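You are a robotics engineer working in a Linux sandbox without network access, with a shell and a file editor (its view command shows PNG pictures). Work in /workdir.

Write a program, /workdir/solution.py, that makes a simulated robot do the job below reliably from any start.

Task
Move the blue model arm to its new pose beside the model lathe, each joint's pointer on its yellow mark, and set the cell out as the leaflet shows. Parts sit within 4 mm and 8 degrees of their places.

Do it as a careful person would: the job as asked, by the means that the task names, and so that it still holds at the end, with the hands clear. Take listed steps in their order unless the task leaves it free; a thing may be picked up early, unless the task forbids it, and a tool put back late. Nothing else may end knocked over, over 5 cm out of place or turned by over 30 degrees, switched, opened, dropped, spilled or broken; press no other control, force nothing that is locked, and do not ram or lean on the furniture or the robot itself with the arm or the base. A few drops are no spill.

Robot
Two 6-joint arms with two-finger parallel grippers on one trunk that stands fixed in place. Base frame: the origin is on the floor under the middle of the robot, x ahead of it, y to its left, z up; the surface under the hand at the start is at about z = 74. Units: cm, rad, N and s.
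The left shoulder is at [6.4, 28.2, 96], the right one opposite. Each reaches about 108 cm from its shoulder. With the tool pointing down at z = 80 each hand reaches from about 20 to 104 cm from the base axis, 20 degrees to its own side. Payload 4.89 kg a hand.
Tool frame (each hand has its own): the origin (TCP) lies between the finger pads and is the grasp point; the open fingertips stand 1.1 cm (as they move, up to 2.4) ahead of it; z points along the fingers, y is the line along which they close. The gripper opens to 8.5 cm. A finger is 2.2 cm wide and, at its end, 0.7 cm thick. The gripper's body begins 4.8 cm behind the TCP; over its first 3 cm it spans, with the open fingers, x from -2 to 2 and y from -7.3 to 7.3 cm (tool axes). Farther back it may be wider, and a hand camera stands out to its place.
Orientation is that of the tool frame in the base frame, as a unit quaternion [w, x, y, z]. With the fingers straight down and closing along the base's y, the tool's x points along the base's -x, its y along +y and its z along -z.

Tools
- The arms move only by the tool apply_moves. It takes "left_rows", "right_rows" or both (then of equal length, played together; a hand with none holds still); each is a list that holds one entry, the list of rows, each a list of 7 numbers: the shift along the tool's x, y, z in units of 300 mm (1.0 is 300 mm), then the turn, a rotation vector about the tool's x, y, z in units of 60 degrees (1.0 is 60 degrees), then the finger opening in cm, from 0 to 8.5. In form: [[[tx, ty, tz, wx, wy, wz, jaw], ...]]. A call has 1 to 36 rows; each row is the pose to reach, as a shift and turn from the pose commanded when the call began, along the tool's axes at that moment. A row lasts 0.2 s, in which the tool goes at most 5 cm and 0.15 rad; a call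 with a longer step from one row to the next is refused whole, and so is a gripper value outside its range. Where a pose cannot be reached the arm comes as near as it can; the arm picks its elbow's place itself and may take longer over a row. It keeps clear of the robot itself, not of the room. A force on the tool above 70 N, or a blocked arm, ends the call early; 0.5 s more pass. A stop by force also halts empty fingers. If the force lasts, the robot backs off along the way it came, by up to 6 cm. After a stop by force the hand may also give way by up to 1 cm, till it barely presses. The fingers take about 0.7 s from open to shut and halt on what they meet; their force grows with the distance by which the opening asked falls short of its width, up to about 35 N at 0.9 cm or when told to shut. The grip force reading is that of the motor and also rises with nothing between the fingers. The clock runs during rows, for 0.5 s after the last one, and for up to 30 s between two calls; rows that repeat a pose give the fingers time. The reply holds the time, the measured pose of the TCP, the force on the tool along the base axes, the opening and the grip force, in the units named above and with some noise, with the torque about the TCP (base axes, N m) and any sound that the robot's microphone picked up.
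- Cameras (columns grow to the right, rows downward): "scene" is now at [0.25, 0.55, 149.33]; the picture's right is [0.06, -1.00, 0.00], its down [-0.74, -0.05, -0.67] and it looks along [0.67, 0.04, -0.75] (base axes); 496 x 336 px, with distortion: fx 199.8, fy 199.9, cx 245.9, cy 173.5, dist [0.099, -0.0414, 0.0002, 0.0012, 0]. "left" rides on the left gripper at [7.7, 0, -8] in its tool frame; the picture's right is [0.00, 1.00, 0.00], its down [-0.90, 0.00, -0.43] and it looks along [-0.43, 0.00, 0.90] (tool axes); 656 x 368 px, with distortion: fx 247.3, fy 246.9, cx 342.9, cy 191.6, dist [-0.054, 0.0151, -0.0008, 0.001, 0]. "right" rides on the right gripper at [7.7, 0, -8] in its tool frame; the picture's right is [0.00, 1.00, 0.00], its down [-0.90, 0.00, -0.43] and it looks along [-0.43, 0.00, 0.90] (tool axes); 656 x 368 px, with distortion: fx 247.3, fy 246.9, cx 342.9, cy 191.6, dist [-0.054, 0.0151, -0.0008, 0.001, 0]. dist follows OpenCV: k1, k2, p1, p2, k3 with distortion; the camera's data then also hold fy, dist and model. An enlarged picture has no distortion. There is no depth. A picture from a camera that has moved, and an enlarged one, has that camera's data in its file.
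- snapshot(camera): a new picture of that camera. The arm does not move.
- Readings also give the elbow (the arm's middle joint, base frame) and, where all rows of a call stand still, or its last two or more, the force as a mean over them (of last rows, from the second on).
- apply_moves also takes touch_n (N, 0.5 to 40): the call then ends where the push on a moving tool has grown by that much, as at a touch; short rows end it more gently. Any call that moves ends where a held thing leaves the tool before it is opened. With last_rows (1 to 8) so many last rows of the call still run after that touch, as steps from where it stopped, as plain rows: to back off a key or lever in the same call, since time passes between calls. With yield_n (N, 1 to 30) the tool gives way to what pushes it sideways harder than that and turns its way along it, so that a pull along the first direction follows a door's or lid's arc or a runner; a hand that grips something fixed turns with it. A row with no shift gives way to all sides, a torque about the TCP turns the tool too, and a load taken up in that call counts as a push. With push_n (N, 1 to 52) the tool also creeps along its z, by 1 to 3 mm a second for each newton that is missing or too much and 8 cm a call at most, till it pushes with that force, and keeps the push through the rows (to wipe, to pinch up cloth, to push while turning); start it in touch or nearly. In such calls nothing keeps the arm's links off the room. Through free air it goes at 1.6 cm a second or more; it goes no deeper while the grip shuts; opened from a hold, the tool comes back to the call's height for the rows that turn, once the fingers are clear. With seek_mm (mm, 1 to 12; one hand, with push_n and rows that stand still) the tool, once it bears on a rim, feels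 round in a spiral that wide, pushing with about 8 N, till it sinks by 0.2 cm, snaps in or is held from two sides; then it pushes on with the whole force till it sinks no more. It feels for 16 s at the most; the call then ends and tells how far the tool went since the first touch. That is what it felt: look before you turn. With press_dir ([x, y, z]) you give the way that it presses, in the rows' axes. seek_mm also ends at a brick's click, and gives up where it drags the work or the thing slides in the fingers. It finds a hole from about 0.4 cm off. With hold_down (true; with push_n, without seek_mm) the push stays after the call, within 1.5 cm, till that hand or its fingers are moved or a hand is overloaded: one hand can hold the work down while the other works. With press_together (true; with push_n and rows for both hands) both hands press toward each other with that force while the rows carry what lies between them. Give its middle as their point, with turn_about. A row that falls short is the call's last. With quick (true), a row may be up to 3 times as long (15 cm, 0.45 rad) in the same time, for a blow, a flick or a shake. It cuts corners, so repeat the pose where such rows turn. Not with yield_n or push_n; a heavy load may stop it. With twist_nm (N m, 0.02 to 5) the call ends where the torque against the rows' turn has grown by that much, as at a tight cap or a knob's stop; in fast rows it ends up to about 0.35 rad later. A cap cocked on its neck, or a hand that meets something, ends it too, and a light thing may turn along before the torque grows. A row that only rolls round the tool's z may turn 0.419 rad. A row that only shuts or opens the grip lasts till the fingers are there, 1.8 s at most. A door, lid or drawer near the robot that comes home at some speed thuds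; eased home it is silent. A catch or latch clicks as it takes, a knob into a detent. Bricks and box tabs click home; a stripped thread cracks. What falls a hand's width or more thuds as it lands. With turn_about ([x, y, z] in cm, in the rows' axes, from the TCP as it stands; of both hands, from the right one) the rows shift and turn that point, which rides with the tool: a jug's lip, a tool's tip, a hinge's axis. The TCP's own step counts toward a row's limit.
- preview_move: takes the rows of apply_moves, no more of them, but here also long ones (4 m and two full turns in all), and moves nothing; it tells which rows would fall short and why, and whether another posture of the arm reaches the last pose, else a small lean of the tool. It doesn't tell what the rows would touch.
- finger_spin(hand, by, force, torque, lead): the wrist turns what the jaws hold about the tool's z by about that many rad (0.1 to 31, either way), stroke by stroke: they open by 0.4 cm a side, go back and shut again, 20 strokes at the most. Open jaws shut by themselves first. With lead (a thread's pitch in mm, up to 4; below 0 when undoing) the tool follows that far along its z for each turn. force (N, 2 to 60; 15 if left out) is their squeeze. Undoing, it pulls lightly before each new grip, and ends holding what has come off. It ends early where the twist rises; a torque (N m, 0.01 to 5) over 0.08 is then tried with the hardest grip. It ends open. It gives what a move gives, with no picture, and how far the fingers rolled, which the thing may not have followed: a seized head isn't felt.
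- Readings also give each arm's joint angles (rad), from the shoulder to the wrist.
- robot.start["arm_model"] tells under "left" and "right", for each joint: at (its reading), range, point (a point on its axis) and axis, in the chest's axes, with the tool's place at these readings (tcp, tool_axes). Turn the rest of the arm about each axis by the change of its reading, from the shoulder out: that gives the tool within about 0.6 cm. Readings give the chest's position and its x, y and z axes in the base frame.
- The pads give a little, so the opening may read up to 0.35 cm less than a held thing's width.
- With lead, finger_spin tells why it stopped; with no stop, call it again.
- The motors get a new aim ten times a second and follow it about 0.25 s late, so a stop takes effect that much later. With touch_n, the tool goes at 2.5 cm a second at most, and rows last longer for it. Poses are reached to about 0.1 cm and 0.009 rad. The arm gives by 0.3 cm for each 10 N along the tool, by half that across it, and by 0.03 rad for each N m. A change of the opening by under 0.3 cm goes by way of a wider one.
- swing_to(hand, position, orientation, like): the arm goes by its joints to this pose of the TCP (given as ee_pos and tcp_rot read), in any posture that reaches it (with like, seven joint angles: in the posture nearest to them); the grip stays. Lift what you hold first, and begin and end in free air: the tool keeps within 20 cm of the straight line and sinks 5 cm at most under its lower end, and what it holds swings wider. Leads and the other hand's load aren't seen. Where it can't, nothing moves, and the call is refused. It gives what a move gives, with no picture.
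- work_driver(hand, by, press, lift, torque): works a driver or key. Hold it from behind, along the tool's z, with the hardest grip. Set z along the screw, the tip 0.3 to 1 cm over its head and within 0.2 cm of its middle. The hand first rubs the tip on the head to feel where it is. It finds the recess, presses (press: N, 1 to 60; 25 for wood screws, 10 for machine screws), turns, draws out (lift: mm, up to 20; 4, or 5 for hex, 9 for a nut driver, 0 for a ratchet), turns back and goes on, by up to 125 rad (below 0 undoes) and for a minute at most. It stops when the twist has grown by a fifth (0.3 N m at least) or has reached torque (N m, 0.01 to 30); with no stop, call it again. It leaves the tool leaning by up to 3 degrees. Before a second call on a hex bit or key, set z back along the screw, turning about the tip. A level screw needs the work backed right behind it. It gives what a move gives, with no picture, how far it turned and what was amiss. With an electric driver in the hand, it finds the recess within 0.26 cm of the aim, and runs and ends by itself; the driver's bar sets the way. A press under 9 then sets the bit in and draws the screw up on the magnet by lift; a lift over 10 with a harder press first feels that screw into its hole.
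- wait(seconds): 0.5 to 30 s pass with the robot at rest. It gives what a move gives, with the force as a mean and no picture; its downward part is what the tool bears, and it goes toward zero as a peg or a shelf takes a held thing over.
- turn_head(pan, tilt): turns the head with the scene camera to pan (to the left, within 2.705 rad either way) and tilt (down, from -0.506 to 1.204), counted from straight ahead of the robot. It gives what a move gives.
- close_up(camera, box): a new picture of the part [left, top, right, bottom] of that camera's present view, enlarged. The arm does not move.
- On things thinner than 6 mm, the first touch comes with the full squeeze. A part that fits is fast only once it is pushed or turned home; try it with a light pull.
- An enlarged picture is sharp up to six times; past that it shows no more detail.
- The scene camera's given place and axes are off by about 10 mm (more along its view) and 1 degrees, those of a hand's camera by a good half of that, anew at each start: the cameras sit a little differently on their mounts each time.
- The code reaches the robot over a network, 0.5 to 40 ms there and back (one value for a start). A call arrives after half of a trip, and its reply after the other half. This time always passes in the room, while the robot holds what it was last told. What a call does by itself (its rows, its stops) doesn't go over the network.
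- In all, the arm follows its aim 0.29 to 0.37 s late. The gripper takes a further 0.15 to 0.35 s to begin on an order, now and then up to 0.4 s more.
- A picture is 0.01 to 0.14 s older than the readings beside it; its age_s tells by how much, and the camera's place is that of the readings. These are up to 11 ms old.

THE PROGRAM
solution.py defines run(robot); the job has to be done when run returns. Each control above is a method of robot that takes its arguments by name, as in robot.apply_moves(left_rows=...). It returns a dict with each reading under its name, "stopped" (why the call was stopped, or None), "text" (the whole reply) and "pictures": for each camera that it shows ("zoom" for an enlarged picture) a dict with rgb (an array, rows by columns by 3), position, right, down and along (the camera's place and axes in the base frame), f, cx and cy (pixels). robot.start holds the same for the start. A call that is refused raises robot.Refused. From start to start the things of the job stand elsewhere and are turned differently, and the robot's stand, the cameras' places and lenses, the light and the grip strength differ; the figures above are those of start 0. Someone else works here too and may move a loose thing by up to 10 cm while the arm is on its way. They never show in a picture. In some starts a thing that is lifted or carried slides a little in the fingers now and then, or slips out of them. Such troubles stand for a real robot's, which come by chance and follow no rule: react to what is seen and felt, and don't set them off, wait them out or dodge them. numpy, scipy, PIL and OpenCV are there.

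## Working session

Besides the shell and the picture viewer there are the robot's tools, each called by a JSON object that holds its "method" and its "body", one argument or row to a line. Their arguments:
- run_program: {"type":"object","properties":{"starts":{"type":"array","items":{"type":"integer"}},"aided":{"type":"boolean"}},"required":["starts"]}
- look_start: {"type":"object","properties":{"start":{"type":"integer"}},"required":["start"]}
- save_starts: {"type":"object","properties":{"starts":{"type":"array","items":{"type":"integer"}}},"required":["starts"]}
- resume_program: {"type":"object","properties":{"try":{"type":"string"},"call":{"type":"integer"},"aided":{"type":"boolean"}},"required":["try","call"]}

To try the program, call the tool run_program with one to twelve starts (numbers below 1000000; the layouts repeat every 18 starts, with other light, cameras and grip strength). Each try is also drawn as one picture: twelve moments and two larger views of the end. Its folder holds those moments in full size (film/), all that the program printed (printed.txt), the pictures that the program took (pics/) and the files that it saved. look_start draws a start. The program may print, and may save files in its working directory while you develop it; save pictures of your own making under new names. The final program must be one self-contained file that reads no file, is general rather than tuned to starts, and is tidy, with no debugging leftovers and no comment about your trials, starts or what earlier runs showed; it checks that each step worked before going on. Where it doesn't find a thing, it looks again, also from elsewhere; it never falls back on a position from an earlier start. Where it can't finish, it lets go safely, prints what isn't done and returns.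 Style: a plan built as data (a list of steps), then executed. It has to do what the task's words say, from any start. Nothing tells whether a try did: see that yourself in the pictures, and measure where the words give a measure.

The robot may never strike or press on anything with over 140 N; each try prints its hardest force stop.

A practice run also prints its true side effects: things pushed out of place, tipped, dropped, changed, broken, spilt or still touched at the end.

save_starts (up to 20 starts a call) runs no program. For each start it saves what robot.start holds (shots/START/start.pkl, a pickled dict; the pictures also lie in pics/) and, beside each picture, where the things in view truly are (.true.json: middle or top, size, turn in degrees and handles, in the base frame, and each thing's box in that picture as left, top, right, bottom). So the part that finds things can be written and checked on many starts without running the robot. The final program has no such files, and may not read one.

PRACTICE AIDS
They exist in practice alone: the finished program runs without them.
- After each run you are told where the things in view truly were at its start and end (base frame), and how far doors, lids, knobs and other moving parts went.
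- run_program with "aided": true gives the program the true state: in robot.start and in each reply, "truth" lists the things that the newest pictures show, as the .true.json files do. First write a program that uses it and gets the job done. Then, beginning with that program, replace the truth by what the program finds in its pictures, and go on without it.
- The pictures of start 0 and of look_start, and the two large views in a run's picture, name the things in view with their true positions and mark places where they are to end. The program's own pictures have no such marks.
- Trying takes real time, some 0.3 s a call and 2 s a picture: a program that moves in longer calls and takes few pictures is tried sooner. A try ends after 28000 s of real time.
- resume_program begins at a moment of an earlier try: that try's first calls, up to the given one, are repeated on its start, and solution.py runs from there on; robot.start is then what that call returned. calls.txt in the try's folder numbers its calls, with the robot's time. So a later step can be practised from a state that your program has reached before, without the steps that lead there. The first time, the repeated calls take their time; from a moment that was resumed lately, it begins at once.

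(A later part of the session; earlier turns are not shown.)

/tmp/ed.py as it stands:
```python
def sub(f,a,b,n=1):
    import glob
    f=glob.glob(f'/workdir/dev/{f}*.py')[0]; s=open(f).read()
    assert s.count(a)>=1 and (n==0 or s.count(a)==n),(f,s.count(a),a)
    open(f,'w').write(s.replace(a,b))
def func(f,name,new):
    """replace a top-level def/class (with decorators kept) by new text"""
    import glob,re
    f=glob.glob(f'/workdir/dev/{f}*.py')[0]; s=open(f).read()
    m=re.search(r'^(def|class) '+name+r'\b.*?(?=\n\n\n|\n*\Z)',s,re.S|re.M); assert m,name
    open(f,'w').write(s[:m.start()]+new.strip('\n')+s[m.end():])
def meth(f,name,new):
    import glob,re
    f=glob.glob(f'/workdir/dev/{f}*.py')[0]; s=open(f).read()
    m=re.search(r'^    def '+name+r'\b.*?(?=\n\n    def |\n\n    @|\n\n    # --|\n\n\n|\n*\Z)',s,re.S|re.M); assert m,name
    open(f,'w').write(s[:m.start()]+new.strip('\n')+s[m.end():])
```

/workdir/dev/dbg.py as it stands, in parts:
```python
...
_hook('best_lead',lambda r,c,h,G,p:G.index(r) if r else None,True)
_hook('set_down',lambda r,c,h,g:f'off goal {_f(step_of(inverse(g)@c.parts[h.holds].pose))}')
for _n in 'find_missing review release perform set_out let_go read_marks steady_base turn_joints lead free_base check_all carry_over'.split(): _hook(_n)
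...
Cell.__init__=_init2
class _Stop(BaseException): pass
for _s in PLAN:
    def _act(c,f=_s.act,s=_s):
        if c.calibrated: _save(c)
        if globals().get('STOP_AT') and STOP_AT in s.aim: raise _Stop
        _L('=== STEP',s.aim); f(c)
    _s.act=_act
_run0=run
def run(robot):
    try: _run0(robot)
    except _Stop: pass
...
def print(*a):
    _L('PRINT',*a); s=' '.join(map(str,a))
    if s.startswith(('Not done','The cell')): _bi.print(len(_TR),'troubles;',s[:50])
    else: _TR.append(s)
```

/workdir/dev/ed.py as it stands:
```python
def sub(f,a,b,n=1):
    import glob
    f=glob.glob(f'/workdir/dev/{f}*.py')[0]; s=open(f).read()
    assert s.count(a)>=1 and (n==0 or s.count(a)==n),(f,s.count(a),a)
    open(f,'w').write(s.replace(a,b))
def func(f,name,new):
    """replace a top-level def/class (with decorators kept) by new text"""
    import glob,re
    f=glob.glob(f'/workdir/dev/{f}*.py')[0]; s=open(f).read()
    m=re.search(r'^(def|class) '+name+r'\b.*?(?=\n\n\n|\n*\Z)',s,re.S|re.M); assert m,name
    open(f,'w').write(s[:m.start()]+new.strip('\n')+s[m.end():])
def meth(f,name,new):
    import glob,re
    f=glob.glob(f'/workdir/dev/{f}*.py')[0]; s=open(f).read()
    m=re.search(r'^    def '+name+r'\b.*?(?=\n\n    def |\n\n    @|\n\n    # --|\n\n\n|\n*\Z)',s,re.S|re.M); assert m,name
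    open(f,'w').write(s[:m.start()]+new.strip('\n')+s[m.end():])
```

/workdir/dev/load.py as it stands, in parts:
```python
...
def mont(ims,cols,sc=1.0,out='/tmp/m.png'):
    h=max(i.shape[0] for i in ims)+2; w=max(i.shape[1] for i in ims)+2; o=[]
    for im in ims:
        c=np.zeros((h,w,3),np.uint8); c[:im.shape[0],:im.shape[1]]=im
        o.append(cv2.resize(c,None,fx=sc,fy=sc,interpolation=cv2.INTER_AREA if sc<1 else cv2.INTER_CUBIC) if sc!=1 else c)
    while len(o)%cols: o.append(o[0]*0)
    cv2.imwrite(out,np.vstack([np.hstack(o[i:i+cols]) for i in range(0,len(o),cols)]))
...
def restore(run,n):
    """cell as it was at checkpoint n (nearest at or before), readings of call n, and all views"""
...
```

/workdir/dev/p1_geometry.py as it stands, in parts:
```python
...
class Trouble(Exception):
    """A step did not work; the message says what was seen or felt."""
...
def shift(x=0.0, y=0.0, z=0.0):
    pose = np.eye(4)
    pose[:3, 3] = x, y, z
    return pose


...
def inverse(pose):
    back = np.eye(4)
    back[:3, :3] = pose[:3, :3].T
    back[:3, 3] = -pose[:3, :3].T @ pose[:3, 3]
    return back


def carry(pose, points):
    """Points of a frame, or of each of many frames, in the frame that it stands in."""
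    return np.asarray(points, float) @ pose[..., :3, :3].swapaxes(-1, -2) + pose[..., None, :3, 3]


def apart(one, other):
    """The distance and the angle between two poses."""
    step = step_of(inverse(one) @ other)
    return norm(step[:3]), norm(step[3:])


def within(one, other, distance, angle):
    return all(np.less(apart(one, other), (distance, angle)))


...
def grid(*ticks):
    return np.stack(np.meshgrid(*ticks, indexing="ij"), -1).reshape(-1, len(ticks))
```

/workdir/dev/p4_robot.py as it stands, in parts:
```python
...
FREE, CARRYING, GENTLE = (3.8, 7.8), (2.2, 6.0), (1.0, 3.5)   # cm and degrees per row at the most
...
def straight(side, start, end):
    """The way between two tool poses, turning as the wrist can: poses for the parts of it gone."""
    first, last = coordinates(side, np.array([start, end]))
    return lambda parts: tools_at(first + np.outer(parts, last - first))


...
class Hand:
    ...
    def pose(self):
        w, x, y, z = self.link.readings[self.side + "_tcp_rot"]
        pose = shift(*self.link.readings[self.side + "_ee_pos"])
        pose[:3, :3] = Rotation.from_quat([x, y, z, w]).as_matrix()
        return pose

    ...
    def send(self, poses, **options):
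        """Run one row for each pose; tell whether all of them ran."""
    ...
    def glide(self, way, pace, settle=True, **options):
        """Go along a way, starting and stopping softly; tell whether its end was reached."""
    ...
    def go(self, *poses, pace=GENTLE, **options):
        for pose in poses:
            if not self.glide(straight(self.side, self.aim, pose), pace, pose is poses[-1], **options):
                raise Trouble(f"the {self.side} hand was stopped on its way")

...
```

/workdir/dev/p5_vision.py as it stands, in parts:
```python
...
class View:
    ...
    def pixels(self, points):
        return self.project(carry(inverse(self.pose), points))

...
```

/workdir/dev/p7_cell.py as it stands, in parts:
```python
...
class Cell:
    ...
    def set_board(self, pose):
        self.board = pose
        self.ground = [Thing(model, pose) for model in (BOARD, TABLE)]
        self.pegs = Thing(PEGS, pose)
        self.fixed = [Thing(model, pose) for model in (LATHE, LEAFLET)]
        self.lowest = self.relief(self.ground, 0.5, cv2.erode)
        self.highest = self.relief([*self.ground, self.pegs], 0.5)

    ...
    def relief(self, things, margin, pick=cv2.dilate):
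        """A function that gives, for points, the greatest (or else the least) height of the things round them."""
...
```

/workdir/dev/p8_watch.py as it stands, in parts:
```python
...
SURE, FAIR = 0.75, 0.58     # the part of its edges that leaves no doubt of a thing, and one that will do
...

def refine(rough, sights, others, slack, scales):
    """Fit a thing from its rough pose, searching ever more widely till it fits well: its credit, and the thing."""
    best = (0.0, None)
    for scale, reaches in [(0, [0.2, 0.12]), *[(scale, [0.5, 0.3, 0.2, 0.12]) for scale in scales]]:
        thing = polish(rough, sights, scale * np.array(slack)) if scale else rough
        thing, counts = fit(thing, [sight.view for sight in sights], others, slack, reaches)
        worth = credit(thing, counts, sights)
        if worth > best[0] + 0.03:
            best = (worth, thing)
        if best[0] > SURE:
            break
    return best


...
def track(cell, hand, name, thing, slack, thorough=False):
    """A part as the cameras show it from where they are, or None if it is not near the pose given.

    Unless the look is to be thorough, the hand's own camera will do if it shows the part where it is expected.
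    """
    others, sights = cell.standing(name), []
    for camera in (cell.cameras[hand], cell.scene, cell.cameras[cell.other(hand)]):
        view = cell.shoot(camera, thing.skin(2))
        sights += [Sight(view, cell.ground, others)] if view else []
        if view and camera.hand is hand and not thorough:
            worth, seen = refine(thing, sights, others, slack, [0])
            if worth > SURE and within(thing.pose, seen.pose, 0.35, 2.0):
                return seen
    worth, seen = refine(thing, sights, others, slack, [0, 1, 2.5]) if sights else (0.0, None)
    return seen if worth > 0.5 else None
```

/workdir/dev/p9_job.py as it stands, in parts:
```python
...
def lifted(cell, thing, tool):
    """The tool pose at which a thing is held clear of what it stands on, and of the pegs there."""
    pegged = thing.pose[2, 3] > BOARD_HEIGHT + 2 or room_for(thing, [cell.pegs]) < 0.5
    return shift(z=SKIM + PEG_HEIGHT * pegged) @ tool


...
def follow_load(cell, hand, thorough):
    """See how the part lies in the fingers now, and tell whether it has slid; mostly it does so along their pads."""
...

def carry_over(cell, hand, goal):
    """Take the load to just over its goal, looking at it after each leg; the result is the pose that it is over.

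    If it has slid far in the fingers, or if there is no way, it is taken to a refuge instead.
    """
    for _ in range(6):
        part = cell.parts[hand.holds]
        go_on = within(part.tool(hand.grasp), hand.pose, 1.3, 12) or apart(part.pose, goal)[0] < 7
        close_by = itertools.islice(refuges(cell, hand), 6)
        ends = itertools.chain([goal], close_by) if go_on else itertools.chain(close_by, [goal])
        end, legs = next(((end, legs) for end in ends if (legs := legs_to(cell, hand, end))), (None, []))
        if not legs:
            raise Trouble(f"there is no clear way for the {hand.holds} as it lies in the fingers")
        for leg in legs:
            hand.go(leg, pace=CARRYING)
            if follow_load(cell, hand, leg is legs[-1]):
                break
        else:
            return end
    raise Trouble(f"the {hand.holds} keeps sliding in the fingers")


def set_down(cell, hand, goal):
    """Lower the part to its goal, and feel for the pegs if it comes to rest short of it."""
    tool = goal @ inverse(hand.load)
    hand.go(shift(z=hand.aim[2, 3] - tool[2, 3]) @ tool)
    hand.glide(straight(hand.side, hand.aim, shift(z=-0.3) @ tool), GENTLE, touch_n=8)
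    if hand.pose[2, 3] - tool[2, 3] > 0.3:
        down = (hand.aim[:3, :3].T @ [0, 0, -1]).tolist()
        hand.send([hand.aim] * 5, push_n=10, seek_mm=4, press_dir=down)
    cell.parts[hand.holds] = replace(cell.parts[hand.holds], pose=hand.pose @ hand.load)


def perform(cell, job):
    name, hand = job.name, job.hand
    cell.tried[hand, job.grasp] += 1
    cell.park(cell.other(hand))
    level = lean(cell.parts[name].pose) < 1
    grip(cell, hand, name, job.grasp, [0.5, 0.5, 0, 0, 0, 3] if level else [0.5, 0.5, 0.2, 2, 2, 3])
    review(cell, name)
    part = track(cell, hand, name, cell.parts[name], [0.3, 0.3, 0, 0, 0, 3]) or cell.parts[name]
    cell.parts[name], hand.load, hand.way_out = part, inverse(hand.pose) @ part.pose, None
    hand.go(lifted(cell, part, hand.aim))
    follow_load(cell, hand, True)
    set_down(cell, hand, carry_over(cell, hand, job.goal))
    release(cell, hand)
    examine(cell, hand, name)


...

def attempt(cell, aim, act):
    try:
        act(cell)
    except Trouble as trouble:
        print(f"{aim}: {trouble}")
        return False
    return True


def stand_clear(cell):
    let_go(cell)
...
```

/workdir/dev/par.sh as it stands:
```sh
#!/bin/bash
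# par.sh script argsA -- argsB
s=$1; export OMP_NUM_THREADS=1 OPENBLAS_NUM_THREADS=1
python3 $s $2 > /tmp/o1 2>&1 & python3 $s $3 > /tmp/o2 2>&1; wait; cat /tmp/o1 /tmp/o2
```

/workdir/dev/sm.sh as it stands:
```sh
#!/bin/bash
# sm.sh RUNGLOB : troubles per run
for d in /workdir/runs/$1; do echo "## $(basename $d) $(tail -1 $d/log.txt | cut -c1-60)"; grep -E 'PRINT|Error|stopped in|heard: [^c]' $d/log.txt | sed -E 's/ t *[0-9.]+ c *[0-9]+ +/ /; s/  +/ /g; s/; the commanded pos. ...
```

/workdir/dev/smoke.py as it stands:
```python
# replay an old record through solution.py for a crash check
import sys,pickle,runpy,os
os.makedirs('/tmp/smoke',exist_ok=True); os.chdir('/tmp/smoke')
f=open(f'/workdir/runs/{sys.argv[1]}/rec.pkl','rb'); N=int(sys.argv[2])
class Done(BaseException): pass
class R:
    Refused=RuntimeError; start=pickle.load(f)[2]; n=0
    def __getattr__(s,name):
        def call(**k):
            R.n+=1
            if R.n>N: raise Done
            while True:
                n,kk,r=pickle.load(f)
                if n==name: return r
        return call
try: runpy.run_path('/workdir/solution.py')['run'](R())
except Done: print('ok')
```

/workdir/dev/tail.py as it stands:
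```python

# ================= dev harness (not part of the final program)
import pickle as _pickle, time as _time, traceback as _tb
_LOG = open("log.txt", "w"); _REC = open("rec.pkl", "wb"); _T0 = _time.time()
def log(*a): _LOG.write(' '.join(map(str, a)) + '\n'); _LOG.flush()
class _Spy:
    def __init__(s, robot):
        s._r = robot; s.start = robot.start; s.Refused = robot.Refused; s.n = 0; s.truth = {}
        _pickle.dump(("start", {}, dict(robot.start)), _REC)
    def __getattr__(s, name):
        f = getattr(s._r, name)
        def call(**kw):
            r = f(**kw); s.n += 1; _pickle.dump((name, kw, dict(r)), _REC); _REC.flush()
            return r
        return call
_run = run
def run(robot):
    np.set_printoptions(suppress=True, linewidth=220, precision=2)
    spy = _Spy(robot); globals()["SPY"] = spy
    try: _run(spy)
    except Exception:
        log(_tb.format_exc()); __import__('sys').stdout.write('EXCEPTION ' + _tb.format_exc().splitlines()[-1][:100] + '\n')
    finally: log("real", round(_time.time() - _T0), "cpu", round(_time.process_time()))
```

View /tmp/m.png

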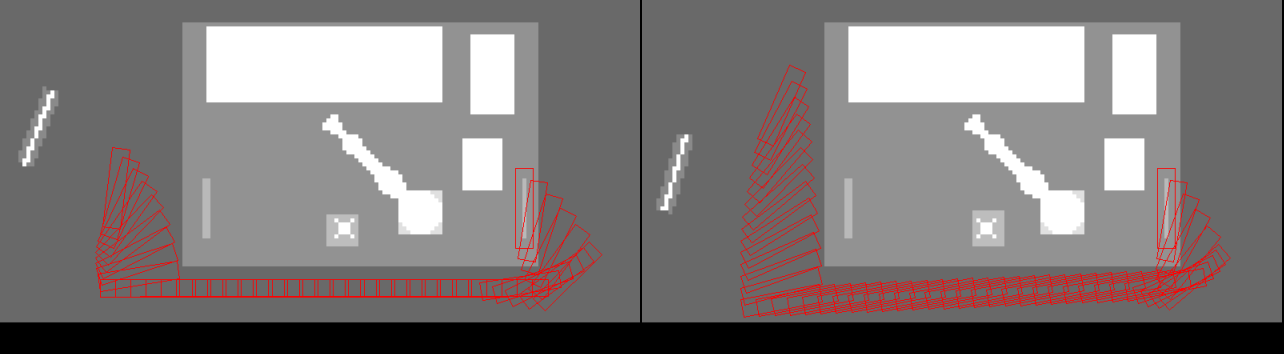

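```bash
cd /workdir; cat > /tmp/e6.py <<'E'
exec(open('/workdir/dev/ed.py').read())
sub('p7','self.relief(self.ground, 0.5, cv2.erode)','self.relief(self.ground, 1.5, cv2.erode)')
func('p9','set_down','''
def set_down(cell, hand, goal):
    """Lower the load to its goal, feeling for the pegs if it comes to rest short of it; tell whether it got down."""
    tool = goal @ inverse(hand.load)
    hand.go(shift(z=hand.aim[2, 3] - tool[2, 3]) @ tool)
    hand.glide(straight(hand.side, hand.aim, shift(z=-0.3) @ tool), GENTLE, touch_n=8)
    if hand.pose[2, 3] - tool[2, 3] > 0.3:
        down = (hand.aim[:3, :3].T @ [0, 0, -1]).tolist()
        hand.send([hand.aim] * 5, push_n=10, seek_mm=4, press_dir=down)
    cell.parts[hand.holds] = replace(cell.parts[hand.holds], pose=hand.pose @ hand.load)
    return hand.pose[2, 3] - tool[2, 3] < 0.55
''')
sub('p9','''    hand.go(lifted(cell, part, hand.aim))
    follow_load(cell, hand, True)
    set_down(cell, hand, carry_over(cell, hand, job.goal))
''','''    for last_go in (False, False, True):
        hand.go(lifted(cell, cell.parts[name], hand.aim))
        follow_load(cell, hand, True)
        if set_down(cell, hand, carry_over(cell, hand, job.goal, last_go)):
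            break
''')
sub('p9','def carry_over(cell, hand, goal):','def carry_over(cell, hand, goal, anew):')
sub('p9','''    If it has slid far in the fingers, or if there is no way, it is taken to a refuge instead.
''','''    If it is to be gripped anew, has slid far in the fingers or has no way there, it is taken to a refuge instead.
''')
sub('p9','''        go_on = within(part.tool(hand.grasp), hand.pose, 1.3, 12) or apart(part.pose, goal)[0] < 7
''','''        go_on = not anew and (within(part.tool(hand.grasp), hand.pose, 1.3, 12) or apart(part.pose, goal)[0] < 7)
''')
func('p9','attempt','''
def attempt(cell, aim, act):
    """Tell whether an act ran to its end; whatever breaks it off, the hands must still get to let go."""
    try:
        act(cell)
    except Exception as trouble:
        print(f"{aim}: {trouble}")
        return False
    return True
''')
sub('p8','''def refine(rough, sights, others, slack, scales):
    """Fit a thing from its rough pose, searching ever more widely till it fits well: its credit, and the thing."""''','''def refine(rough, sights, others, slack, scales, enough=SURE):
    """Fit a thing from its rough pose, searching ever more widely till it fits well: its credit, and the thing."""''')
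sub('p8','''        if best[0] > SURE:
            break''','''        if best[0] > enough:
            break''')
sub('p8','''slack, [0, 1, 2.5]) if sights''','''slack, [0, 1, 2.5], 0.85) if sights''')
sub('dbg','''class _Stop(BaseException): pass''','''class _Stop(BaseException): pass
_att0=attempt
def attempt(c,aim,act):
    def a(c):
        try: act(c)
        except Trouble: raise
        except Exception:
            log(_tb.format_exc()); __import__('sys').stdout.write('EXCEPTION '+_tb.format_exc().splitlines()[-1][:100]+'\\n'); raise
    return _att0(c,aim,a)''')
E
python3 /tmp/e6.py; sed -n '/^def perform/,/^def set_out/p' dev/p9*; cat > /tmp/v4.py <<'E'
exec(open('/workdir/dev/load.py').read())
ims=[]
for run in ('022_start55','022_start59','022_start60','022_start64'):
    c,views=restore(run,60)
    v=[v for v in views.values() if v.camera.name=='scene'][0]
    im=v.rgb[...,::-1].copy()
    for p in v.pixels(carry(c.board,grid(np.arange(-64,65,4),[-22],[-1.2]))): cv2.circle(im,tuple(np.int32(p)),2,(0,255,0),-1)
    ims.append(im)
mont(ims,2,.8)
E
python3 /tmp/v4.py
```

```text
def perform(cell, job):
    name, hand = job.name, job.hand
    cell.tried[hand, job.grasp] += 1
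    cell.park(cell.other(hand))
    level = lean(cell.parts[name].pose) < 1
    grip(cell, hand, name, job.grasp, [0.5, 0.5, 0, 0, 0, 3] if level else [0.5, 0.5, 0.2, 2, 2, 3])
    review(cell, name)
    part = track(cell, hand, name, cell.parts[name], [0.3, 0.3, 0, 0, 0, 3]) or cell.parts[name]
    cell.parts[name], hand.load, hand.way_out = part, inverse(hand.pose) @ part.pose, None
    for last_go in (False, False, True):
        hand.go(lifted(cell, cell.parts[name], hand.aim))
        follow_load(cell, hand, True)
        if set_down(cell, hand, carry_over(cell, hand, job.goal, last_go)):
            break
    release(cell, hand)
    examine(cell, hand, name)


def set_out(cell, model, place):
```

View /tmp/m.png

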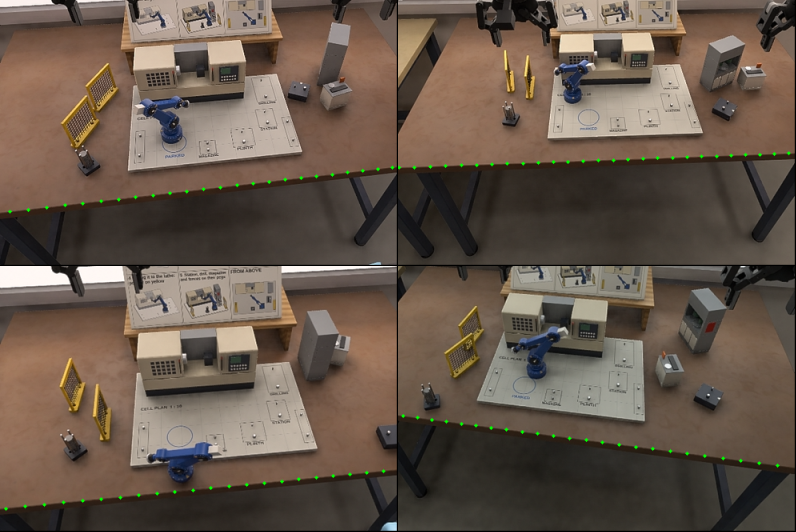

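```bash
cd /workdir; cat > /tmp/e7.py <<'E'
exec(open('/workdir/dev/ed.py').read())
sub('p4','''                raise Trouble(f"the {self.side} hand was stopped on its way")''','''                raise Trouble(self.link.readings["stopped"] or f"the {self.side} hand fell short of its aim")''')
E
python3 /tmp/e7.py; ./build.sh dev/dbg.py dev/tail.py; timeout 500 python3 dev/smoke.py 021_start2 70 2>&1 | tail -3; tail -4 /tmp/smoke/log.txt | cut -c1-150; cp /tmp/b1.py /tmp/b2.py /tmp/par.sh dev/
```

```text
2086 solution.py
11 troubles; Not done: set the plinth on its pegs; set the arm 
  46 t 143.9 c   59  send right 9 {} False miss [ -2.76   4.67 -17.84] 31.2 F [-0.2  0.  -1.5] gap 5.61 
  46 t 143.9 c   59  PRINT stand clear: the right hand fell short of its aim
  46 t 143.9 c   59  PRINT Not done: set the plinth on its pegs; set the arm on the plinth; read the yellow marks; turn the shoulder and the elbow to 
real 56 cpu 59
```

{"method": "run_program", "body": {
  "starts": [57,59,49,4,52,64,55,74,77,78,80,83],
  "aided": true
}}

```text
start 57: the program ran to its end; ended at 1092 s after 538 calls; force stops 0; side effects: none; picture: runs/023_start57/film.png
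truly, at the start (base frame, cm): model plinth middle [56.3, -18.6, 75.6], turned -24.0 degrees; model station middle [62.0, -29.7, 77.9], turned -102.0 degrees; model drilling machine middle [73.0, -24.3, 82.2], turned 16.0 degrees; model magazine middle [50.9, 44.2, 77.5], turned 36.0 degrees; model fence middle [55.4, 37.4, 79.0], turned -95.0 degrees; model fence middle [73.4, 48.6, 79.0], turned -58.0 degrees; blue model arm middle [78.1, 37.7, 75.1], turned -146.0 degrees; model wrist middle [74.5, 35.2, 82.9], turned to 15.3 degrees (shut -90.0, open 90.0); model forearm middle [79.3, 38.4, 86.7], turned to 60.0 degrees (shut -75.0, open 60.0); model upper arm middle [81.0, 39.6, 85.6], turned to -32.0 degrees (shut -60.0, open 75.0); model turret middle [78.1, 37.7, 79.1], turned to -0.0 degrees (shut -165.0, open 165.0); model leaflet middle [95.9, 10.0, 98.3], turned -90.0 degrees
truly, at the end (base frame, cm): model plinth middle [55.5, 2.5, 76.8], turned -89.0 degrees; model station middle [61.5, -5.0, 79.1], turned -90.0 degrees; model drilling machine middle [72.8, -6.5, 83.4], turned -89.0 degrees; model magazine middle [53.5, 12.0, 78.7], turned 90.0 degrees; model fence middle [56.0, -10.5, 80.2], turned -90.0 degrees; model fence middle [56.0, 29.3, 80.2], turned -90.0 degrees; blue model arm middle [55.5, 2.5, 78.5], turned -89.0 degrees
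truly, parts that move: model wrist turns from -90 (shut) to 90 (open) degrees: 15.3 at the start, -47.1 to 15.3 on the way, -44.8 at the end; model forearm turns from -75 (shut) to 60 (open) degrees: 60 at the start, 15 to 60 on the way, 15.5 at the end; model upper arm turns from -60 (shut) to 75 (open) degrees: -32 at the start, -32.1 to 31.5 on the way, 30.3 at the end; model turret turns from -165 (shut) to 165 (open) degrees: -0 at the start, -0.5 to 133.9 on the way, 133.9 at the end
0 troubles; The cell is set out.

start 59: the program ran to its end; ended at 1027 s after 517 calls; force stops 0; side effects: none; picture: runs/023_start59/film.png
truly, at the start (base frame, cm): model plinth middle [67.7, -41.0, 75.6], turned -41.0 degrees; model station middle [79.1, -53.2, 77.9], turned 4.0 degrees; model drilling machine middle [80.4, -42.5, 82.2], turned 25.0 degrees; model magazine middle [66.6, 23.5, 77.5], turned 168.0 degrees; model fence middle [80.0, 19.5, 79.0], turned -87.0 degrees; model fence middle [83.1, 26.5, 79.0], turned -78.0 degrees; blue model arm middle [74.4, 5.5, 76.3], turned 52.0 degrees; model forearm middle [73.7, 4.6, 87.9], turned to 60.0 degrees (shut -75.0, open 60.0); model upper arm middle [72.4, 2.9, 86.9], turned to -30.0 degrees (shut -60.0, open 75.0); model wrist middle [77.2, 9.1, 84.0], turned to 15.0 degrees (shut -90.0, open 90.0); model turret middle [74.4, 5.5, 80.3], turned to 0.0 degrees (shut -165.0, open 165.0)
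truly, at the end (base frame, cm): model plinth middle [65.5, -17.5, 76.8], turned -90.0 degrees; model station middle [71.5, -25.0, 79.1], turned -90.0 degrees; model drilling machine middle [82.8, -26.5, 83.4], turned -90.0 degrees; model magazine middle [63.5, -8.0, 78.7], turned 90.0 degrees; model fence middle [66.0, -30.5, 80.2], turned -90.0 degrees; model fence middle [66.0, 9.4, 80.2], turned -90.0 degrees; blue model arm middle [65.6, -17.4, 78.5], turned -90.0 degrees
truly, parts that move: model forearm turns from -75 (shut) to 60 (open) degrees: 60 at the start, 15 to 60 on the way, 15.5 at the end; model upper arm turns from -60 (shut) to 75 (open) degrees: -30 at the start, -30.4 to 30.6 on the way, 30.3 at the end; model wrist turns from -90 (shut) to 90 (open) degrees: 15 at the start, -45.6 to 15.1 on the way, -44.8 at the end; model turret turns from -165 (shut) to 165 (open) degrees: 0 at the start, -0.3 to 134.8 on the way, 134.8 at the end
0 troubles; The cell is set out.

start 49: the program ran to its end; ended at 1017 s after 499 calls; force stops 0; side effects: none; picture: runs/023_start49/film.png
truly, at the start (base frame, cm): model plinth middle [41.1, -26.8, 75.6], turned -176.0 degrees; model station middle [60.4, -23.5, 77.9], turned 145.0 degrees; model drilling machine middle [73.1, -32.8, 82.2], turned 76.0 degrees; model magazine middle [43.4, 35.3, 77.5], turned 59.0 degrees; model fence middle [72.2, 31.4, 79.0], turned -119.0 degrees; model fence middle [57.9, 43.3, 79.0], turned -122.0 degrees; blue model arm middle [50.2, 11.3, 76.3], turned 49.0 degrees; model forearm middle [49.5, 10.4, 87.9], turned to 60.0 degrees (shut -75.0, open 60.0); model upper arm middle [48.1, 8.8, 86.9], turned to -30.0 degrees (shut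 -60.0, open 75.0); model wrist middle [53.2, 14.8, 84.0], turned to 15.0 degrees (shut -90.0, open 90.0); model turret middle [50.2, 11.3, 80.3], turned to 0.0 degrees (shut -165.0, open 165.0); model leaflet middle [90.9, 5.0, 98.3], turned -90.0 degrees
truly, at the end (base frame, cm): model plinth middle [50.5, -2.5, 76.8], turned -90.0 degrees; model station middle [56.5, -10.0, 79.1], turned -90.0 degrees; model drilling machine middle [67.8, -11.5, 83.4], turned -90.0 degrees; model magazine middle [48.5, 7.0, 78.7], turned 90.0 degrees; model fence middle [51.0, -15.5, 80.2], turned -90.0 degrees; model fence middle [51.0, 24.3, 80.2], turned -90.0 degrees; blue model arm middle [50.5, -2.5, 78.5], turned -90.0 degrees
truly, parts that move: model forearm turns from -75 (shut) to 60 (open) degrees: 60 at the start, 14.5 to 60 on the way, 15.4 at the end; model upper arm turns from -60 (shut) to 75 (open) degrees: -30 at the start, -30.6 to 31.3 on the way, 30.5 at the end; model wrist turns from -90 (shut) to 90 (open) degrees: 15 at the start, -47.1 to 15.1 on the way, -44.8 at the end; model turret turns from -165 (shut) to 165 (open) degrees: 0 at the start, -0.1 to 135 on the way, 135 at the end
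0 troubles; The cell is set out.

start 4: the program ran to its end; ended at 1044 s after 487 calls; force stops 0; side effects: none; picture: runs/023_start4/film.png
truly, at the start (base frame, cm): model plinth middle [53.0, -28.0, 75.6], turned 136.0 degrees; model station middle [50.2, -40.7, 77.9], turned -1.0 degrees; model drilling machine middle [73.7, -33.0, 82.2], turned -156.0 degrees; model magazine middle [56.5, 41.6, 77.5], turned -6.0 degrees; model fence middle [76.2, 28.9, 79.0], turned -103.0 degrees; model fence middle [57.6, 29.3, 79.0], turned -96.0 degrees; blue model arm middle [55.8, 9.5, 76.3], turned 157.0 degrees; model forearm middle [56.9, 9.1, 87.9], turned to 60.0 degrees (shut -75.0, open 60.0); model upper arm middle [58.9, 8.2, 86.9], turned to -30.0 degrees (shut -60.0, open 75.0); model wrist middle [51.6, 11.3, 84.0], turned to 15.0 degrees (shut -90.0, open 90.0); model turret middle [55.8, 9.5, 80.3], turned to 0.0 degrees (shut -165.0, open 165.0)
truly, at the end (base frame, cm): model plinth middle [55.5, -7.5, 76.8], turned -89.0 degrees; model station middle [61.5, -15.0, 79.1], turned -90.0 degrees; model drilling machine middle [72.8, -16.5, 83.4], turned -90.0 degrees; model magazine middle [53.5, 2.0, 78.7], turned -90.0 degrees; model fence middle [56.0, 19.3, 80.2], turned -90.0 degrees; model fence middle [56.0, -20.5, 80.2], turned -90.0 degrees; blue model arm middle [55.5, -7.5, 78.5], turned -89.0 degrees
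truly, parts that move: model forearm turns from -75 (shut) to 60 (open) degrees: 60 at the start, 14.8 to 60 on the way, 15.9 at the end; model upper arm turns from -60 (shut) to 75 (open) degrees: -30 at the start, -30.2 to 31 on the way, 30.3 at the end; model wrist turns from -90 (shut) to 90 (open) degrees: 15 at the start, -47 to 15.2 on the way, -44.8 at the end; model turret turns from -165 (shut) to 165 (open) degrees: 0 at the start, -0.6 to 134 on the way, 134 at the end
0 troubles; The cell is set out.

start 52: the program ran to its end; ended at 1079 s after 525 calls; force stops 0; side effects: none; picture: runs/023_start52/film.png
truly, at the start (base frame, cm): model plinth middle [50.3, -35.0, 75.6], turned 70.0 degrees; model station middle [62.3, -38.5, 77.9], turned -76.0 degrees; model drilling machine middle [74.5, -34.0, 82.2], turned 71.0 degrees; model magazine middle [71.0, 41.1, 77.5], turned -76.0 degrees; model fence middle [61.6, 27.9, 79.0], turned -74.0 degrees; model fence middle [79.0, 30.1, 79.0], turned -65.0 degrees; blue model arm middle [60.7, -4.5, 76.3], turned -179.0 degrees; model forearm middle [61.8, -4.5, 87.9], turned to 60.0 degrees (shut -75.0, open 60.0); model upper arm middle [64.0, -4.4, 86.9], turned to -30.0 degrees (shut -60.0, open 75.0); model wrist middle [56.1, -4.5, 84.0], turned to 15.0 degrees (shut -90.0, open 90.0); model turret middle [60.7, -4.5, 80.3], turned to 0.0 degrees (shut -165.0, open 165.0)
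truly, at the end (base frame, cm): model plinth middle [55.5, -7.5, 76.8], turned -90.0 degrees; model station middle [61.5, -15.0, 79.1], turned -90.0 degrees; model drilling machine middle [72.8, -16.5, 83.4], turned -90.0 degrees; model magazine middle [53.5, 2.0, 78.7], turned -90.0 degrees; model fence middle [56.0, -20.5, 80.2], turned -90.0 degrees; model fence middle [56.0, 19.3, 80.2], turned -90.0 degrees; blue model arm middle [55.6, -7.5, 78.5], turned -90.0 degrees
truly, parts that move: model forearm turns from -75 (shut) to 60 (open) degrees: 60 at the start, 14.6 to 60 on the way, 15.4 at the end; model upper arm turns from -60 (shut) to 75 (open) degrees: -30 at the start, -30 to 30.9 on the way, 30.7 at the end; model wrist turns from -90 (shut) to 90 (open) degrees: 15 at the start, -47.4 to 15.2 on the way, -44.8 at the end; model turret turns from -165 (shut) to 165 (open) degrees: 0 at the start, -0.3 to 134.7 on the way, 134.7 at the end
0 troubles; The cell is set out.

start 64: the program ran to its end; ended at 1048 s after 507 calls; force stops 0; side effects: none; picture: runs/023_start64/film.png
truly, at the start (base frame, cm): model plinth middle [64.5, -28.8, 75.6], turned -29.0 degrees; model station middle [70.6, -18.6, 77.9], turned 104.0 degrees; model drilling machine middle [86.9, -27.8, 82.2], turned -69.0 degrees; model magazine middle [52.1, 43.9, 77.5], turned -156.0 degrees; model fence middle [77.9, 40.9, 79.0], turned -102.0 degrees; model fence middle [66.0, 39.5, 79.0], turned -117.0 degrees; blue model arm middle [66.4, 18.1, 76.3], turned 87.0 degrees; model forearm middle [66.3, 16.9, 87.9], turned to 60.0 degrees (shut -75.0, open 60.0); model wrist middle [66.6, 22.6, 84.0], turned to 15.0 degrees (shut -90.0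, open 90.0); model upper arm middle [66.2, 14.8, 86.9], turned to -30.0 degrees (shut -60.0, open 75.0); model turret middle [66.4, 18.1, 80.3], turned to 0.0 degrees (shut -165.0, open 165.0); model leaflet middle [100.9, 10.0, 98.3], turned -90.0 degrees
truly, at the end (base frame, cm): model plinth middle [60.5, 2.5, 76.8], turned -90.0 degrees; model station middle [66.5, -5.0, 79.1], turned -90.0 degrees; model drilling machine middle [77.8, -6.5, 83.4], turned -90.0 degrees; model magazine middle [58.5, 12.0, 78.7], turned -90.0 degrees; model fence middle [61.0, 29.3, 80.2], turned -90.0 degrees; model fence middle [61.0, -10.5, 80.2], turned -90.0 degrees; blue model arm middle [60.4, 2.5, 78.5], turned -91.0 degrees
truly, parts that move: model forearm turns from -75 (shut) to 60 (open) degrees: 60 at the start, 14.9 to 60 on the way, 15.5 at the end; model wrist turns from -90 (shut) to 90 (open) degrees: 15 at the start, -46.9 to 15.1 on the way, -44.8 at the end; model upper arm turns from -60 (shut) to 75 (open) degrees: -30 at the start, -30.2 to 30.7 on the way, 30.6 at the end; model turret turns from -165 (shut) to 165 (open) degrees: 0 at the start, -0.2 to 135.8 on the way, 135.4 at the end
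0 troubles; The cell is set out.

start 55: the program ran to its end; ended at 996 s after 476 calls; force stops 0; side effects: none; picture: runs/023_start55/film.png
truly, at the start (base frame, cm): model plinth middle [70.6, -31.9, 75.6], turned 64.0 degrees; model station middle [66.0, -41.1, 77.9], turned 14.0 degrees; model drilling machine middle [76.9, -43.0, 82.2], turned 65.0 degrees; model magazine middle [52.0, 26.8, 77.5], turned -142.0 degrees; model fence middle [75.0, 24.8, 79.0], turned -119.0 degrees; model fence middle [62.8, 28.9, 79.0], turned -117.0 degrees; blue model arm middle [58.5, 6.0, 76.3], turned -49.0 degrees; model forearm middle [57.7, 6.9, 87.9], turned to 60.0 degrees (shut -75.0, open 60.0); model upper arm middle [56.3, 8.5, 86.9], turned to -30.0 degrees (shut -60.0, open 75.0); model wrist middle [61.5, 2.6, 84.0], turned to 15.0 degrees (shut -90.0, open 90.0); model turret middle [58.5, 6.0, 80.3], turned to 0.0 degrees (shut -165.0, open 165.0)
truly, at the end (base frame, cm): model plinth middle [55.5, -12.5, 76.8], turned -90.0 degrees; model station middle [61.5, -20.0, 79.1], turned -90.0 degrees; model drilling machine middle [72.8, -21.4, 83.4], turned -90.0 degrees; model magazine middle [53.5, -3.0, 78.7], turned -90.0 degrees; model fence middle [56.0, -25.5, 80.2], turned -90.0 degrees; model fence middle [56.0, 14.3, 80.2], turned -90.0 degrees; blue model arm middle [55.5, -12.5, 78.5], turned -90.0 degrees
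truly, parts that move: model forearm turns from -75 (shut) to 60 (open) degrees: 60 at the start, 15.4 to 60 on the way, 16.4 at the end; model upper arm turns from -60 (shut) to 75 (open) degrees: -30 at the start, -30.1 to 30.5 on the way, 30.3 at the end; model wrist turns from -90 (shut) to 90 (open) degrees: 15 at the start, -44.8 to 15.2 on the way, -44.8 at the end; model turret turns from -165 (shut) to 165 (open) degrees: 0 at the start, -0.9 to 135.1 on the way, 135 at the end
1 troubles; The cell is set out.

start 74: the program ran to its end; ended at 1118 s after 532 calls; force stops 0; side effects: none; picture: runs/023_start74/film.png
truly, at the start (base frame, cm): model plinth middle [73.5, -37.5, 75.6], turned 132.0 degrees; model station middle [61.2, -47.4, 77.9], turned 22.0 degrees; model drilling machine middle [89.0, -46.3, 82.2], turned 41.0 degrees; model magazine middle [90.1, 21.2, 77.5], turned -66.0 degrees; model fence middle [80.7, 17.5, 79.0], turned -109.0 degrees; model fence middle [70.4, 30.9, 79.0], turned -106.0 degrees; blue model arm middle [71.0, -5.8, 76.3], turned 117.0 degrees; model wrist middle [68.9, -1.7, 84.0], turned to 15.0 degrees (shut -90.0, open 90.0); model forearm middle [71.5, -6.8, 87.9], turned to 60.0 degrees (shut -75.0, open 60.0); model upper arm middle [72.5, -8.7, 86.9], turned to -30.0 degrees (shut -60.0, open 75.0)
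truly, at the end (base frame, cm): model plinth middle [65.5, -17.5, 76.8], turned -90.0 degrees; model station middle [71.5, -25.0, 79.1], turned -90.0 degrees; model drilling machine middle [82.8, -26.5, 83.4], turned -90.0 degrees; model magazine middle [63.5, -8.0, 78.7], turned -90.0 degrees; model fence middle [66.0, -30.5, 80.2], turned -90.0 degrees; model fence middle [66.0, 9.3, 80.2], turned -90.0 degrees; blue model arm middle [65.5, -17.5, 78.5], turned -89.0 degrees
truly, parts that move: model wrist turns from -90 (shut) to 90 (open) degrees: 15 at the start, -47 to 15.2 on the way, -44.8 at the end; model forearm turns from -75 (shut) to 60 (open) degrees: 60 at the start, 14.6 to 60 on the way, 15.3 at the end; model upper arm turns from -60 (shut) to 75 (open) degrees: -30 at the start, -30.1 to 31 on the way, 30.6 at the end; model turret turns from -165 (shut) to 165 (open) degrees: 0 at the start, -1.1 to 133.8 on the way, 133.8 at the end
0 troubles; The cell is set out.

start 77: the program ran to its end; ended at 1096 s after 530 calls; force stops 0; side effects: none; picture: runs/023_start77/film.png
truly, at the start (base frame, cm): model plinth middle [67.7, -41.0, 75.6], turned -41.0 degrees; model station middle [79.1, -53.3, 77.9], turned 4.0 degrees; model drilling machine middle [80.4, -42.6, 82.2], turned 25.0 degrees; model magazine middle [66.6, 23.5, 77.5], turned 168.0 degrees; model fence middle [80.0, 19.5, 79.0], turned -87.0 degrees; model fence middle [83.1, 26.5, 79.0], turned -78.0 degrees; blue model arm middle [74.4, 5.4, 76.3], turned 52.0 degrees; model forearm middle [73.7, 4.5, 87.9], turned to 60.0 degrees (shut -75.0, open 60.0); model upper arm middle [72.4, 2.8, 86.9], turned to -30.0 degrees (shut -60.0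, open 75.0); model wrist middle [77.2, 9.0, 84.0], turned to 15.0 degrees (shut -90.0, open 90.0); model turret middle [74.4, 5.4, 80.3], turned to 0.0 degrees (shut -165.0, open 165.0)
truly, at the end (base frame, cm): model plinth middle [65.5, -17.5, 76.8], turned -90.0 degrees; model station middle [71.5, -25.0, 79.1], turned -90.0 degrees; model drilling machine middle [82.8, -26.5, 83.4], turned -90.0 degrees; model magazine middle [63.5, -8.0, 78.7], turned 90.0 degrees; model fence middle [66.0, -30.5, 80.2], turned -90.0 degrees; model fence middle [66.0, 9.3, 80.2], turned -90.0 degrees; blue model arm middle [65.4, -17.5, 78.5], turned -89.0 degrees
truly, parts that move: model forearm turns from -75 (shut) to 60 (open) degrees: 60 at the start, 14.5 to 60 on the way, 17.1 at the end; model upper arm turns from -60 (shut) to 75 (open) degrees: -30 at the start, -30.5 to 31.3 on the way, 30.3 at the end; model wrist turns from -90 (shut) to 90 (open) degrees: 15 at the start, -46.9 to 15.1 on the way, -44.8 at the end; model turret turns from -165 (shut) to 165 (open) degrees: 0 at the start, -0.8 to 134.5 on the way, 134.5 at the end
0 troubles; The cell is set out.

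start 78: the program ran to its end; ended at 1105 s after 524 calls; force stops 0; side effects: none; picture: runs/023_start78/film.png
truly, at the start (base frame, cm): model plinth middle [45.5, -46.1, 75.6], turned -91.0 degrees; model station middle [75.5, -41.8, 77.9], turned 66.0 degrees; model drilling machine middle [72.0, -33.0, 82.2], turned 91.0 degrees; model magazine middle [50.0, 30.3, 77.5], turned -140.0 degrees; model fence middle [57.2, 24.0, 79.0], turned -87.0 degrees; model fence middle [67.2, 32.5, 79.0], turned -94.0 degrees; blue model arm middle [41.5, 5.5, 75.7], turned 80.0 degrees; model forearm middle [38.6, 4.2, 86.9], turned to 60.0 degrees (shut -75.0, open 60.0); model upper arm middle [38.4, 2.1, 85.8], turned to -31.3 degrees (shut -60.0, open 75.0); model wrist middle [40.5, 9.9, 83.5], turned to 15.0 degrees (shut -90.0, open 90.0); model turret middle [40.6, 5.5, 79.6], turned to -0.2 degrees (shut -165.0, open 165.0)
truly, at the end (base frame, cm): model plinth middle [50.5, -12.5, 76.8], turned -90.0 degrees; model station middle [56.5, -20.0, 79.1], turned -90.0 degrees; model drilling machine middle [67.8, -21.5, 83.4], turned -90.0 degrees; model magazine middle [48.5, -3.0, 78.7], turned -90.0 degrees; model fence middle [51.0, -25.5, 80.2], turned -90.0 degrees; model fence middle [51.0, 14.3, 80.2], turned -90.0 degrees; blue model arm middle [50.5, -12.4, 78.5], turned -90.0 degrees
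truly, parts that move: model forearm turns from -75 (shut) to 60 (open) degrees: 60 at the start, 15.1 to 60 on the way, 15.5 at the end; model upper arm turns from -60 (shut) to 75 (open) degrees: -31.3 at the start, -31.4 to 31 on the way, 30.5 at the end; model wrist turns from -90 (shut) to 90 (open) degrees: 15 at the start, -46.1 to 15.1 on the way, -44.8 at the end; model turret turns from -165 (shut) to 165 (open) degrees: -0.2 at the start, -0.6 to 134.9 on the way, 134.9 at the end
0 troubles; The cell is set out.

start 80: the program ran to its end; ended at 1504 s after 634 calls; force stops 3, the hardest at 95 N; side effects: none; picture: runs/023_start80/film.png
truly, at the start (base frame, cm): model plinth middle [52.5, -31.2, 75.6], turned -178.0 degrees; model station middle [61.6, -24.8, 77.9], turned -49.0 degrees; model drilling machine middle [73.3, -25.2, 82.2], turned 8.0 degrees; model magazine middle [81.7, 31.5, 77.5], turned 150.0 degrees; model fence middle [57.6, 32.1, 79.0], turned -112.0 degrees; model fence middle [68.0, 45.6, 79.0], turned -96.0 degrees; blue model arm middle [65.9, 5.0, 76.3], turned -165.0 degrees; model forearm middle [67.0, 5.3, 87.9], turned to 60.0 degrees (shut -75.0, open 60.0); model upper arm middle [69.0, 5.9, 86.9], turned to -30.0 degrees (shut -60.0, open 75.0); model wrist middle [61.4, 3.8, 84.0], turned to 15.0 degrees (shut -90.0, open 90.0); model turret middle [65.9, 5.0, 80.3], turned to 0.0 degrees (shut -165.0, open 165.0); model leaflet middle [95.9, 5.0, 98.3], turned -90.0 degrees
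truly, at the end (base frame, cm): model plinth middle [55.5, -2.5, 76.8], turned -90.0 degrees; model station middle [61.5, -10.0, 79.1], turned -90.0 degrees; model drilling machine middle [72.8, -11.5, 83.4], turned -90.0 degrees; model magazine middle [53.5, 7.0, 78.7], turned 90.0 degrees; model fence middle [56.0, -15.5, 80.2], turned -90.0 degrees; model fence middle [56.0, 24.3, 80.2], turned -90.0 degrees; blue model arm middle [55.5, -2.5, 78.5], turned -90.0 degrees
truly, parts that move: model forearm turns from -75 (shut) to 60 (open) degrees: 60 at the start, 15 to 60 on the way, 15.5 at the end; model upper arm turns from -60 (shut) to 75 (open) degrees: -30 at the start, -60 to 30.8 on the way, 30.4 at the end; model wrist turns from -90 (shut) to 90 (open) degrees: 15 at the start, -47.3 to 15.9 on the way, -44.8 at the end; model turret turns from -165 (shut) to 165 (open) degrees: 0 at the start, -4.7 to 134.8 on the way, 134.8 at the end
6 troubles; The cell is set out.

start 83: the program ran to its end; ended at 1016 s after 493 calls; force stops 0; side effects: none; picture: runs/023_start83/film.png
truly, at the start (base frame, cm): model plinth middle [53.6, -32.1, 75.6], turned 73.0 degrees; model station middle [56.4, -22.1, 77.9], turned -84.0 degrees; model drilling machine middle [81.5, -22.5, 82.2], turned -116.0 degrees; model magazine middle [69.5, 52.0, 77.5], turned 43.0 degrees; model fence middle [61.8, 38.3, 79.0], turned -86.0 degrees; model fence middle [56.2, 47.6, 79.0], turned -97.0 degrees; blue model arm middle [61.0, 5.9, 76.3], turned -88.0 degrees; model upper arm middle [60.9, 9.2, 86.9], turned to -30.0 degrees (shut -60.0, open 75.0); model forearm middle [61.0, 7.1, 87.9], turned to 60.0 degrees (shut -75.0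, open 60.0); model leaflet middle [90.7, 10.2, 98.3], turned -90.0 degrees; model turret middle [61.0, 5.9, 80.3], turned to 0.0 degrees (shut -165.0, open 165.0); model wrist middle [61.2, 1.4, 84.0], turned to 15.0 degrees (shut -90.0, open 90.0)
truly, at the end (base frame, cm): model plinth middle [50.5, 2.5, 76.8], turned -90.0 degrees; model station middle [56.5, -5.0, 79.1], turned -90.0 degrees; model drilling machine middle [67.8, -6.5, 83.4], turned -90.0 degrees; model magazine middle [48.5, 12.0, 78.7], turned 91.0 degrees; model fence middle [51.0, -10.5, 80.2], turned -90.0 degrees; model fence middle [51.0, 29.3, 80.2], turned -90.0 degrees; blue model arm middle [50.5, 2.6, 78.5], turned -90.0 degrees
truly, parts that move: model upper arm turns from -60 (shut) to 75 (open) degrees: -30 at the start, -30.1 to 31.3 on the way, 30.6 at the end; model forearm turns from -75 (shut) to 60 (open) degrees: 60 at the start, 14.3 to 60 on the way, 15.7 at the end; model turret turns from -165 (shut) to 165 (open) degrees: 0 at the start, -0.2 to 134.8 on the way, 134.8 at the end; model wrist turns from -90 (shut) to 90 (open) degrees: 15 at the start, -46 to 15.2 on the way, -44.8 at the end
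0 troubles; The cell is set out.
```

```bash
cd /workdir; N=12 dev/sm.sh '023*' | grep -v 'set out' | grep -v '^##.*[^05] real' | cut -c1-210; python3 dev/slips.py '023*'
```

```text
## 023_start55 real 1650 cpu 139
 198 set the station on its pegs: the pictures do not show the station where it was
## 023_start80 real 2212 cpu 287
 111 send left 12 {} False miss [ 0.1 -0.1 0.09] 0.4 F [ 0.1 0.2 -0.1] gap 4.82 row 12 (left hand): the held thing left the tool
 111 TROUBLE in carry_over row 12 (left hand): the held thing left the tool
 111 set the arm on the plinth: row 12 (left hand): the held thing left the tool
 113 send left 20 {} False miss [-5.23 2.19 -3.13] 2.8 F [-4.7 3.2 -0.6] gap 7.22 row 12 (left hand): the force on the tool passed its limit at 83 N (the readings are fro
 113 TROUBLE in release row 12 (left hand): the force on the tool passed its limit at 83 N (the readings are from after the stop)
 113 let go: row 12 (left hand): the force on the tool passed its limit at 83 N (the readings are from after the stop)
 114 send left 14 {} False miss [-5.3 2.2 -2.61] 5.1 F [-6.8 3.8 0. ] gap 7.22 row 7 (left hand): the force on the tool passed its limit at 95 N (the readings are from af
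 114 TROUBLE in let_go row 7 (left hand): the force on the tool passed its limit at 95 N (the readings are from after the stop)
 114 let go: row 7 (left hand): the force on the tool passed its limit at 95 N (the readings are from after the stop)
 115 send left 14 {} False miss [-5.34 2.16 -2.23] 6.9 F [-7.6 3.8 1.4] gap 7.22 row 7 (left hand): the force on the tool passed its limit at 95 N (the readings are from 
 115 TROUBLE in let_go row 7 (left hand): the force on the tool passed its limit at 95 N (the readings are from after the stop)
 115 let go: row 7 (left hand): the force on the tool passed its limit at 95 N (the readings are from after the stop)
023_start49 88 odel a moved [ 0.3 -0.   0.3] tilt 0 4 gap 2.09 2.09 F 17.7 dt 2.3 held 2.3 foot 76.8 
023_start49 92 odel a moved [ 0.4 -0.   0.3] tilt 4 7 gap 2.09 2.09 F 17.9 dt 5.3 held 7.6 foot 76.5 
023_start49 100 odel a moved [0.1 0.  0.6] tilt 0 1 gap 2.09 2.09 F 17.9 dt 3.1 held 18.9 foot 78.2 
023_start49 238 statio moved [0.  0.  0.6] tilt 0 0 gap 4.93 4.93 F 24.2 dt 2.6 held 22.6 foot 78.9 
023_start49 386 fence moved [ 0.2 -0.1  0.5] tilt 0 3 gap 0.54 0.54 F 29.4 dt 2.4 held 25.2 foot 75.2 
023_start52 53 odel a moved [-0.2  0.1  2.4] tilt 0 0 gap 2.07 2.13 F 24.3 dt 4.0 held 11.9 foot 75.2 
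023_start52 407 fence moved [ 0.2 -0.1  0.5] tilt 0 2 gap 0.57 0.57 F 29.6 dt 2.5 held 22.1 foot 75.5 
023_start55 225 statio moved [-0.  -0.   0.4] tilt 0 0 gap 4.96 4.92 F 18.3 dt 3.0 held 11.8 foot 77.2 
023_start57 91 odel a moved [-0.2  0.   0.8] tilt 0 1 gap 2.08 2.08 F 19.9 dt 4.2 held 8.5 foot 75.2 
023_start57 112 odel a moved [-0.2  0.   0.8] tilt 1 0 gap 2.08 2.08 F 20.1 dt 2.2 held 33.6 foot 79.6 
023_start57 334 magazi moved [ 0.6 -0.1  1.8] tilt 0 0 gap 2.16 2.16 F 20.3 dt 2.5 held 10.3 foot 74.0 
023_start59 398 fence moved [ 0.2 -0.1  0.3] tilt 0 2 gap 0.57 0.57 F 28.9 dt 2.6 held 35.8 foot 75.4 
023_start64 358 fence moved [-0.1  0.   2. ] tilt 0 0 gap 0.57 0.6 F 25.6 dt 3.4 held 11.3 foot 74.0 
023_start74 93 odel a moved [ 0.1 -0.   2.3] tilt 0 0 gap 2.06 2.06 F 19.6 dt 3.2 held 3.2 foot 75.2 
023_start77 273 statio moved [ 0.2 -0.   0.6] tilt 0 1 gap 4.93 4.95 F 25.3 dt 2.4 held 16.1 foot 76.0 
023_start77 429 fence moved [0.3 0.  0.3] tilt 0 2 gap 0.57 0.57 F 41.6 dt 3.1 held 51.1 foot 75.1 
023_start78 90 odel a moved [ 0.5 -0.   0.3] tilt 14 14 gap 2.07 2.07 F 19.7 dt 3.1 held 3.1 foot 75.6 
023_start78 410 fence moved [-0.   0.   0.7] tilt 0 0 gap 0.53 0.53 F 30.9 dt 3.1 held 38.3 foot 75.2 
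023_start78 454 fence moved [0.  0.  0.4] tilt 0 0 gap 0.55 0.55 F 30.7 dt 2.5 held 2.5 foot 75.5 
023_start80 53 plinth moved [-0.   0.   0.6] tilt 0 1 gap 5.61 5.61 F 16.5 dt 3.2 held 10.4 foot 75.5 
023_start80 111 odel a moved [-6.3  0.7  2.8] tilt 0 0 gap 5.59 4.82 F 1.8 dt 3.7 held 32.3 foot 75.2 stopped in row 12 (left hand): the held 
023_start80 114 odel a moved [-0.8  0.  -0.1] tilt 0 0 gap 7.22 7.22 F 0.2 dt 1.9 held 1.9 foot 75.2 stopped in row 7 (left hand): the force 
023_start80 115 odel a moved [-0.6  0.  -0.1] tilt 0 0 gap 7.22 7.22 F 0.0 dt 1.9 held 3.8 foot 75.2 stopped in row 7 (left hand): the force 
023_start80 381 statio moved [-0.   0.1  0.5] tilt 0 0 gap 4.9 4.9 F 23.1 dt 2.6 held 13.2 foot 77.8 
023_start83 328 magazi moved [0.6 0.8 2.9] tilt 0 18 gap 2.15 2.33 F 26.8 dt 2.3 held 39.1 foot 75.2 
023_start83 332 magazi moved [0.  0.4 0.1] tilt 18 8 gap 2.33 2.22 F 25.3 dt 4.0 held 43.1 foot 77.8 
```

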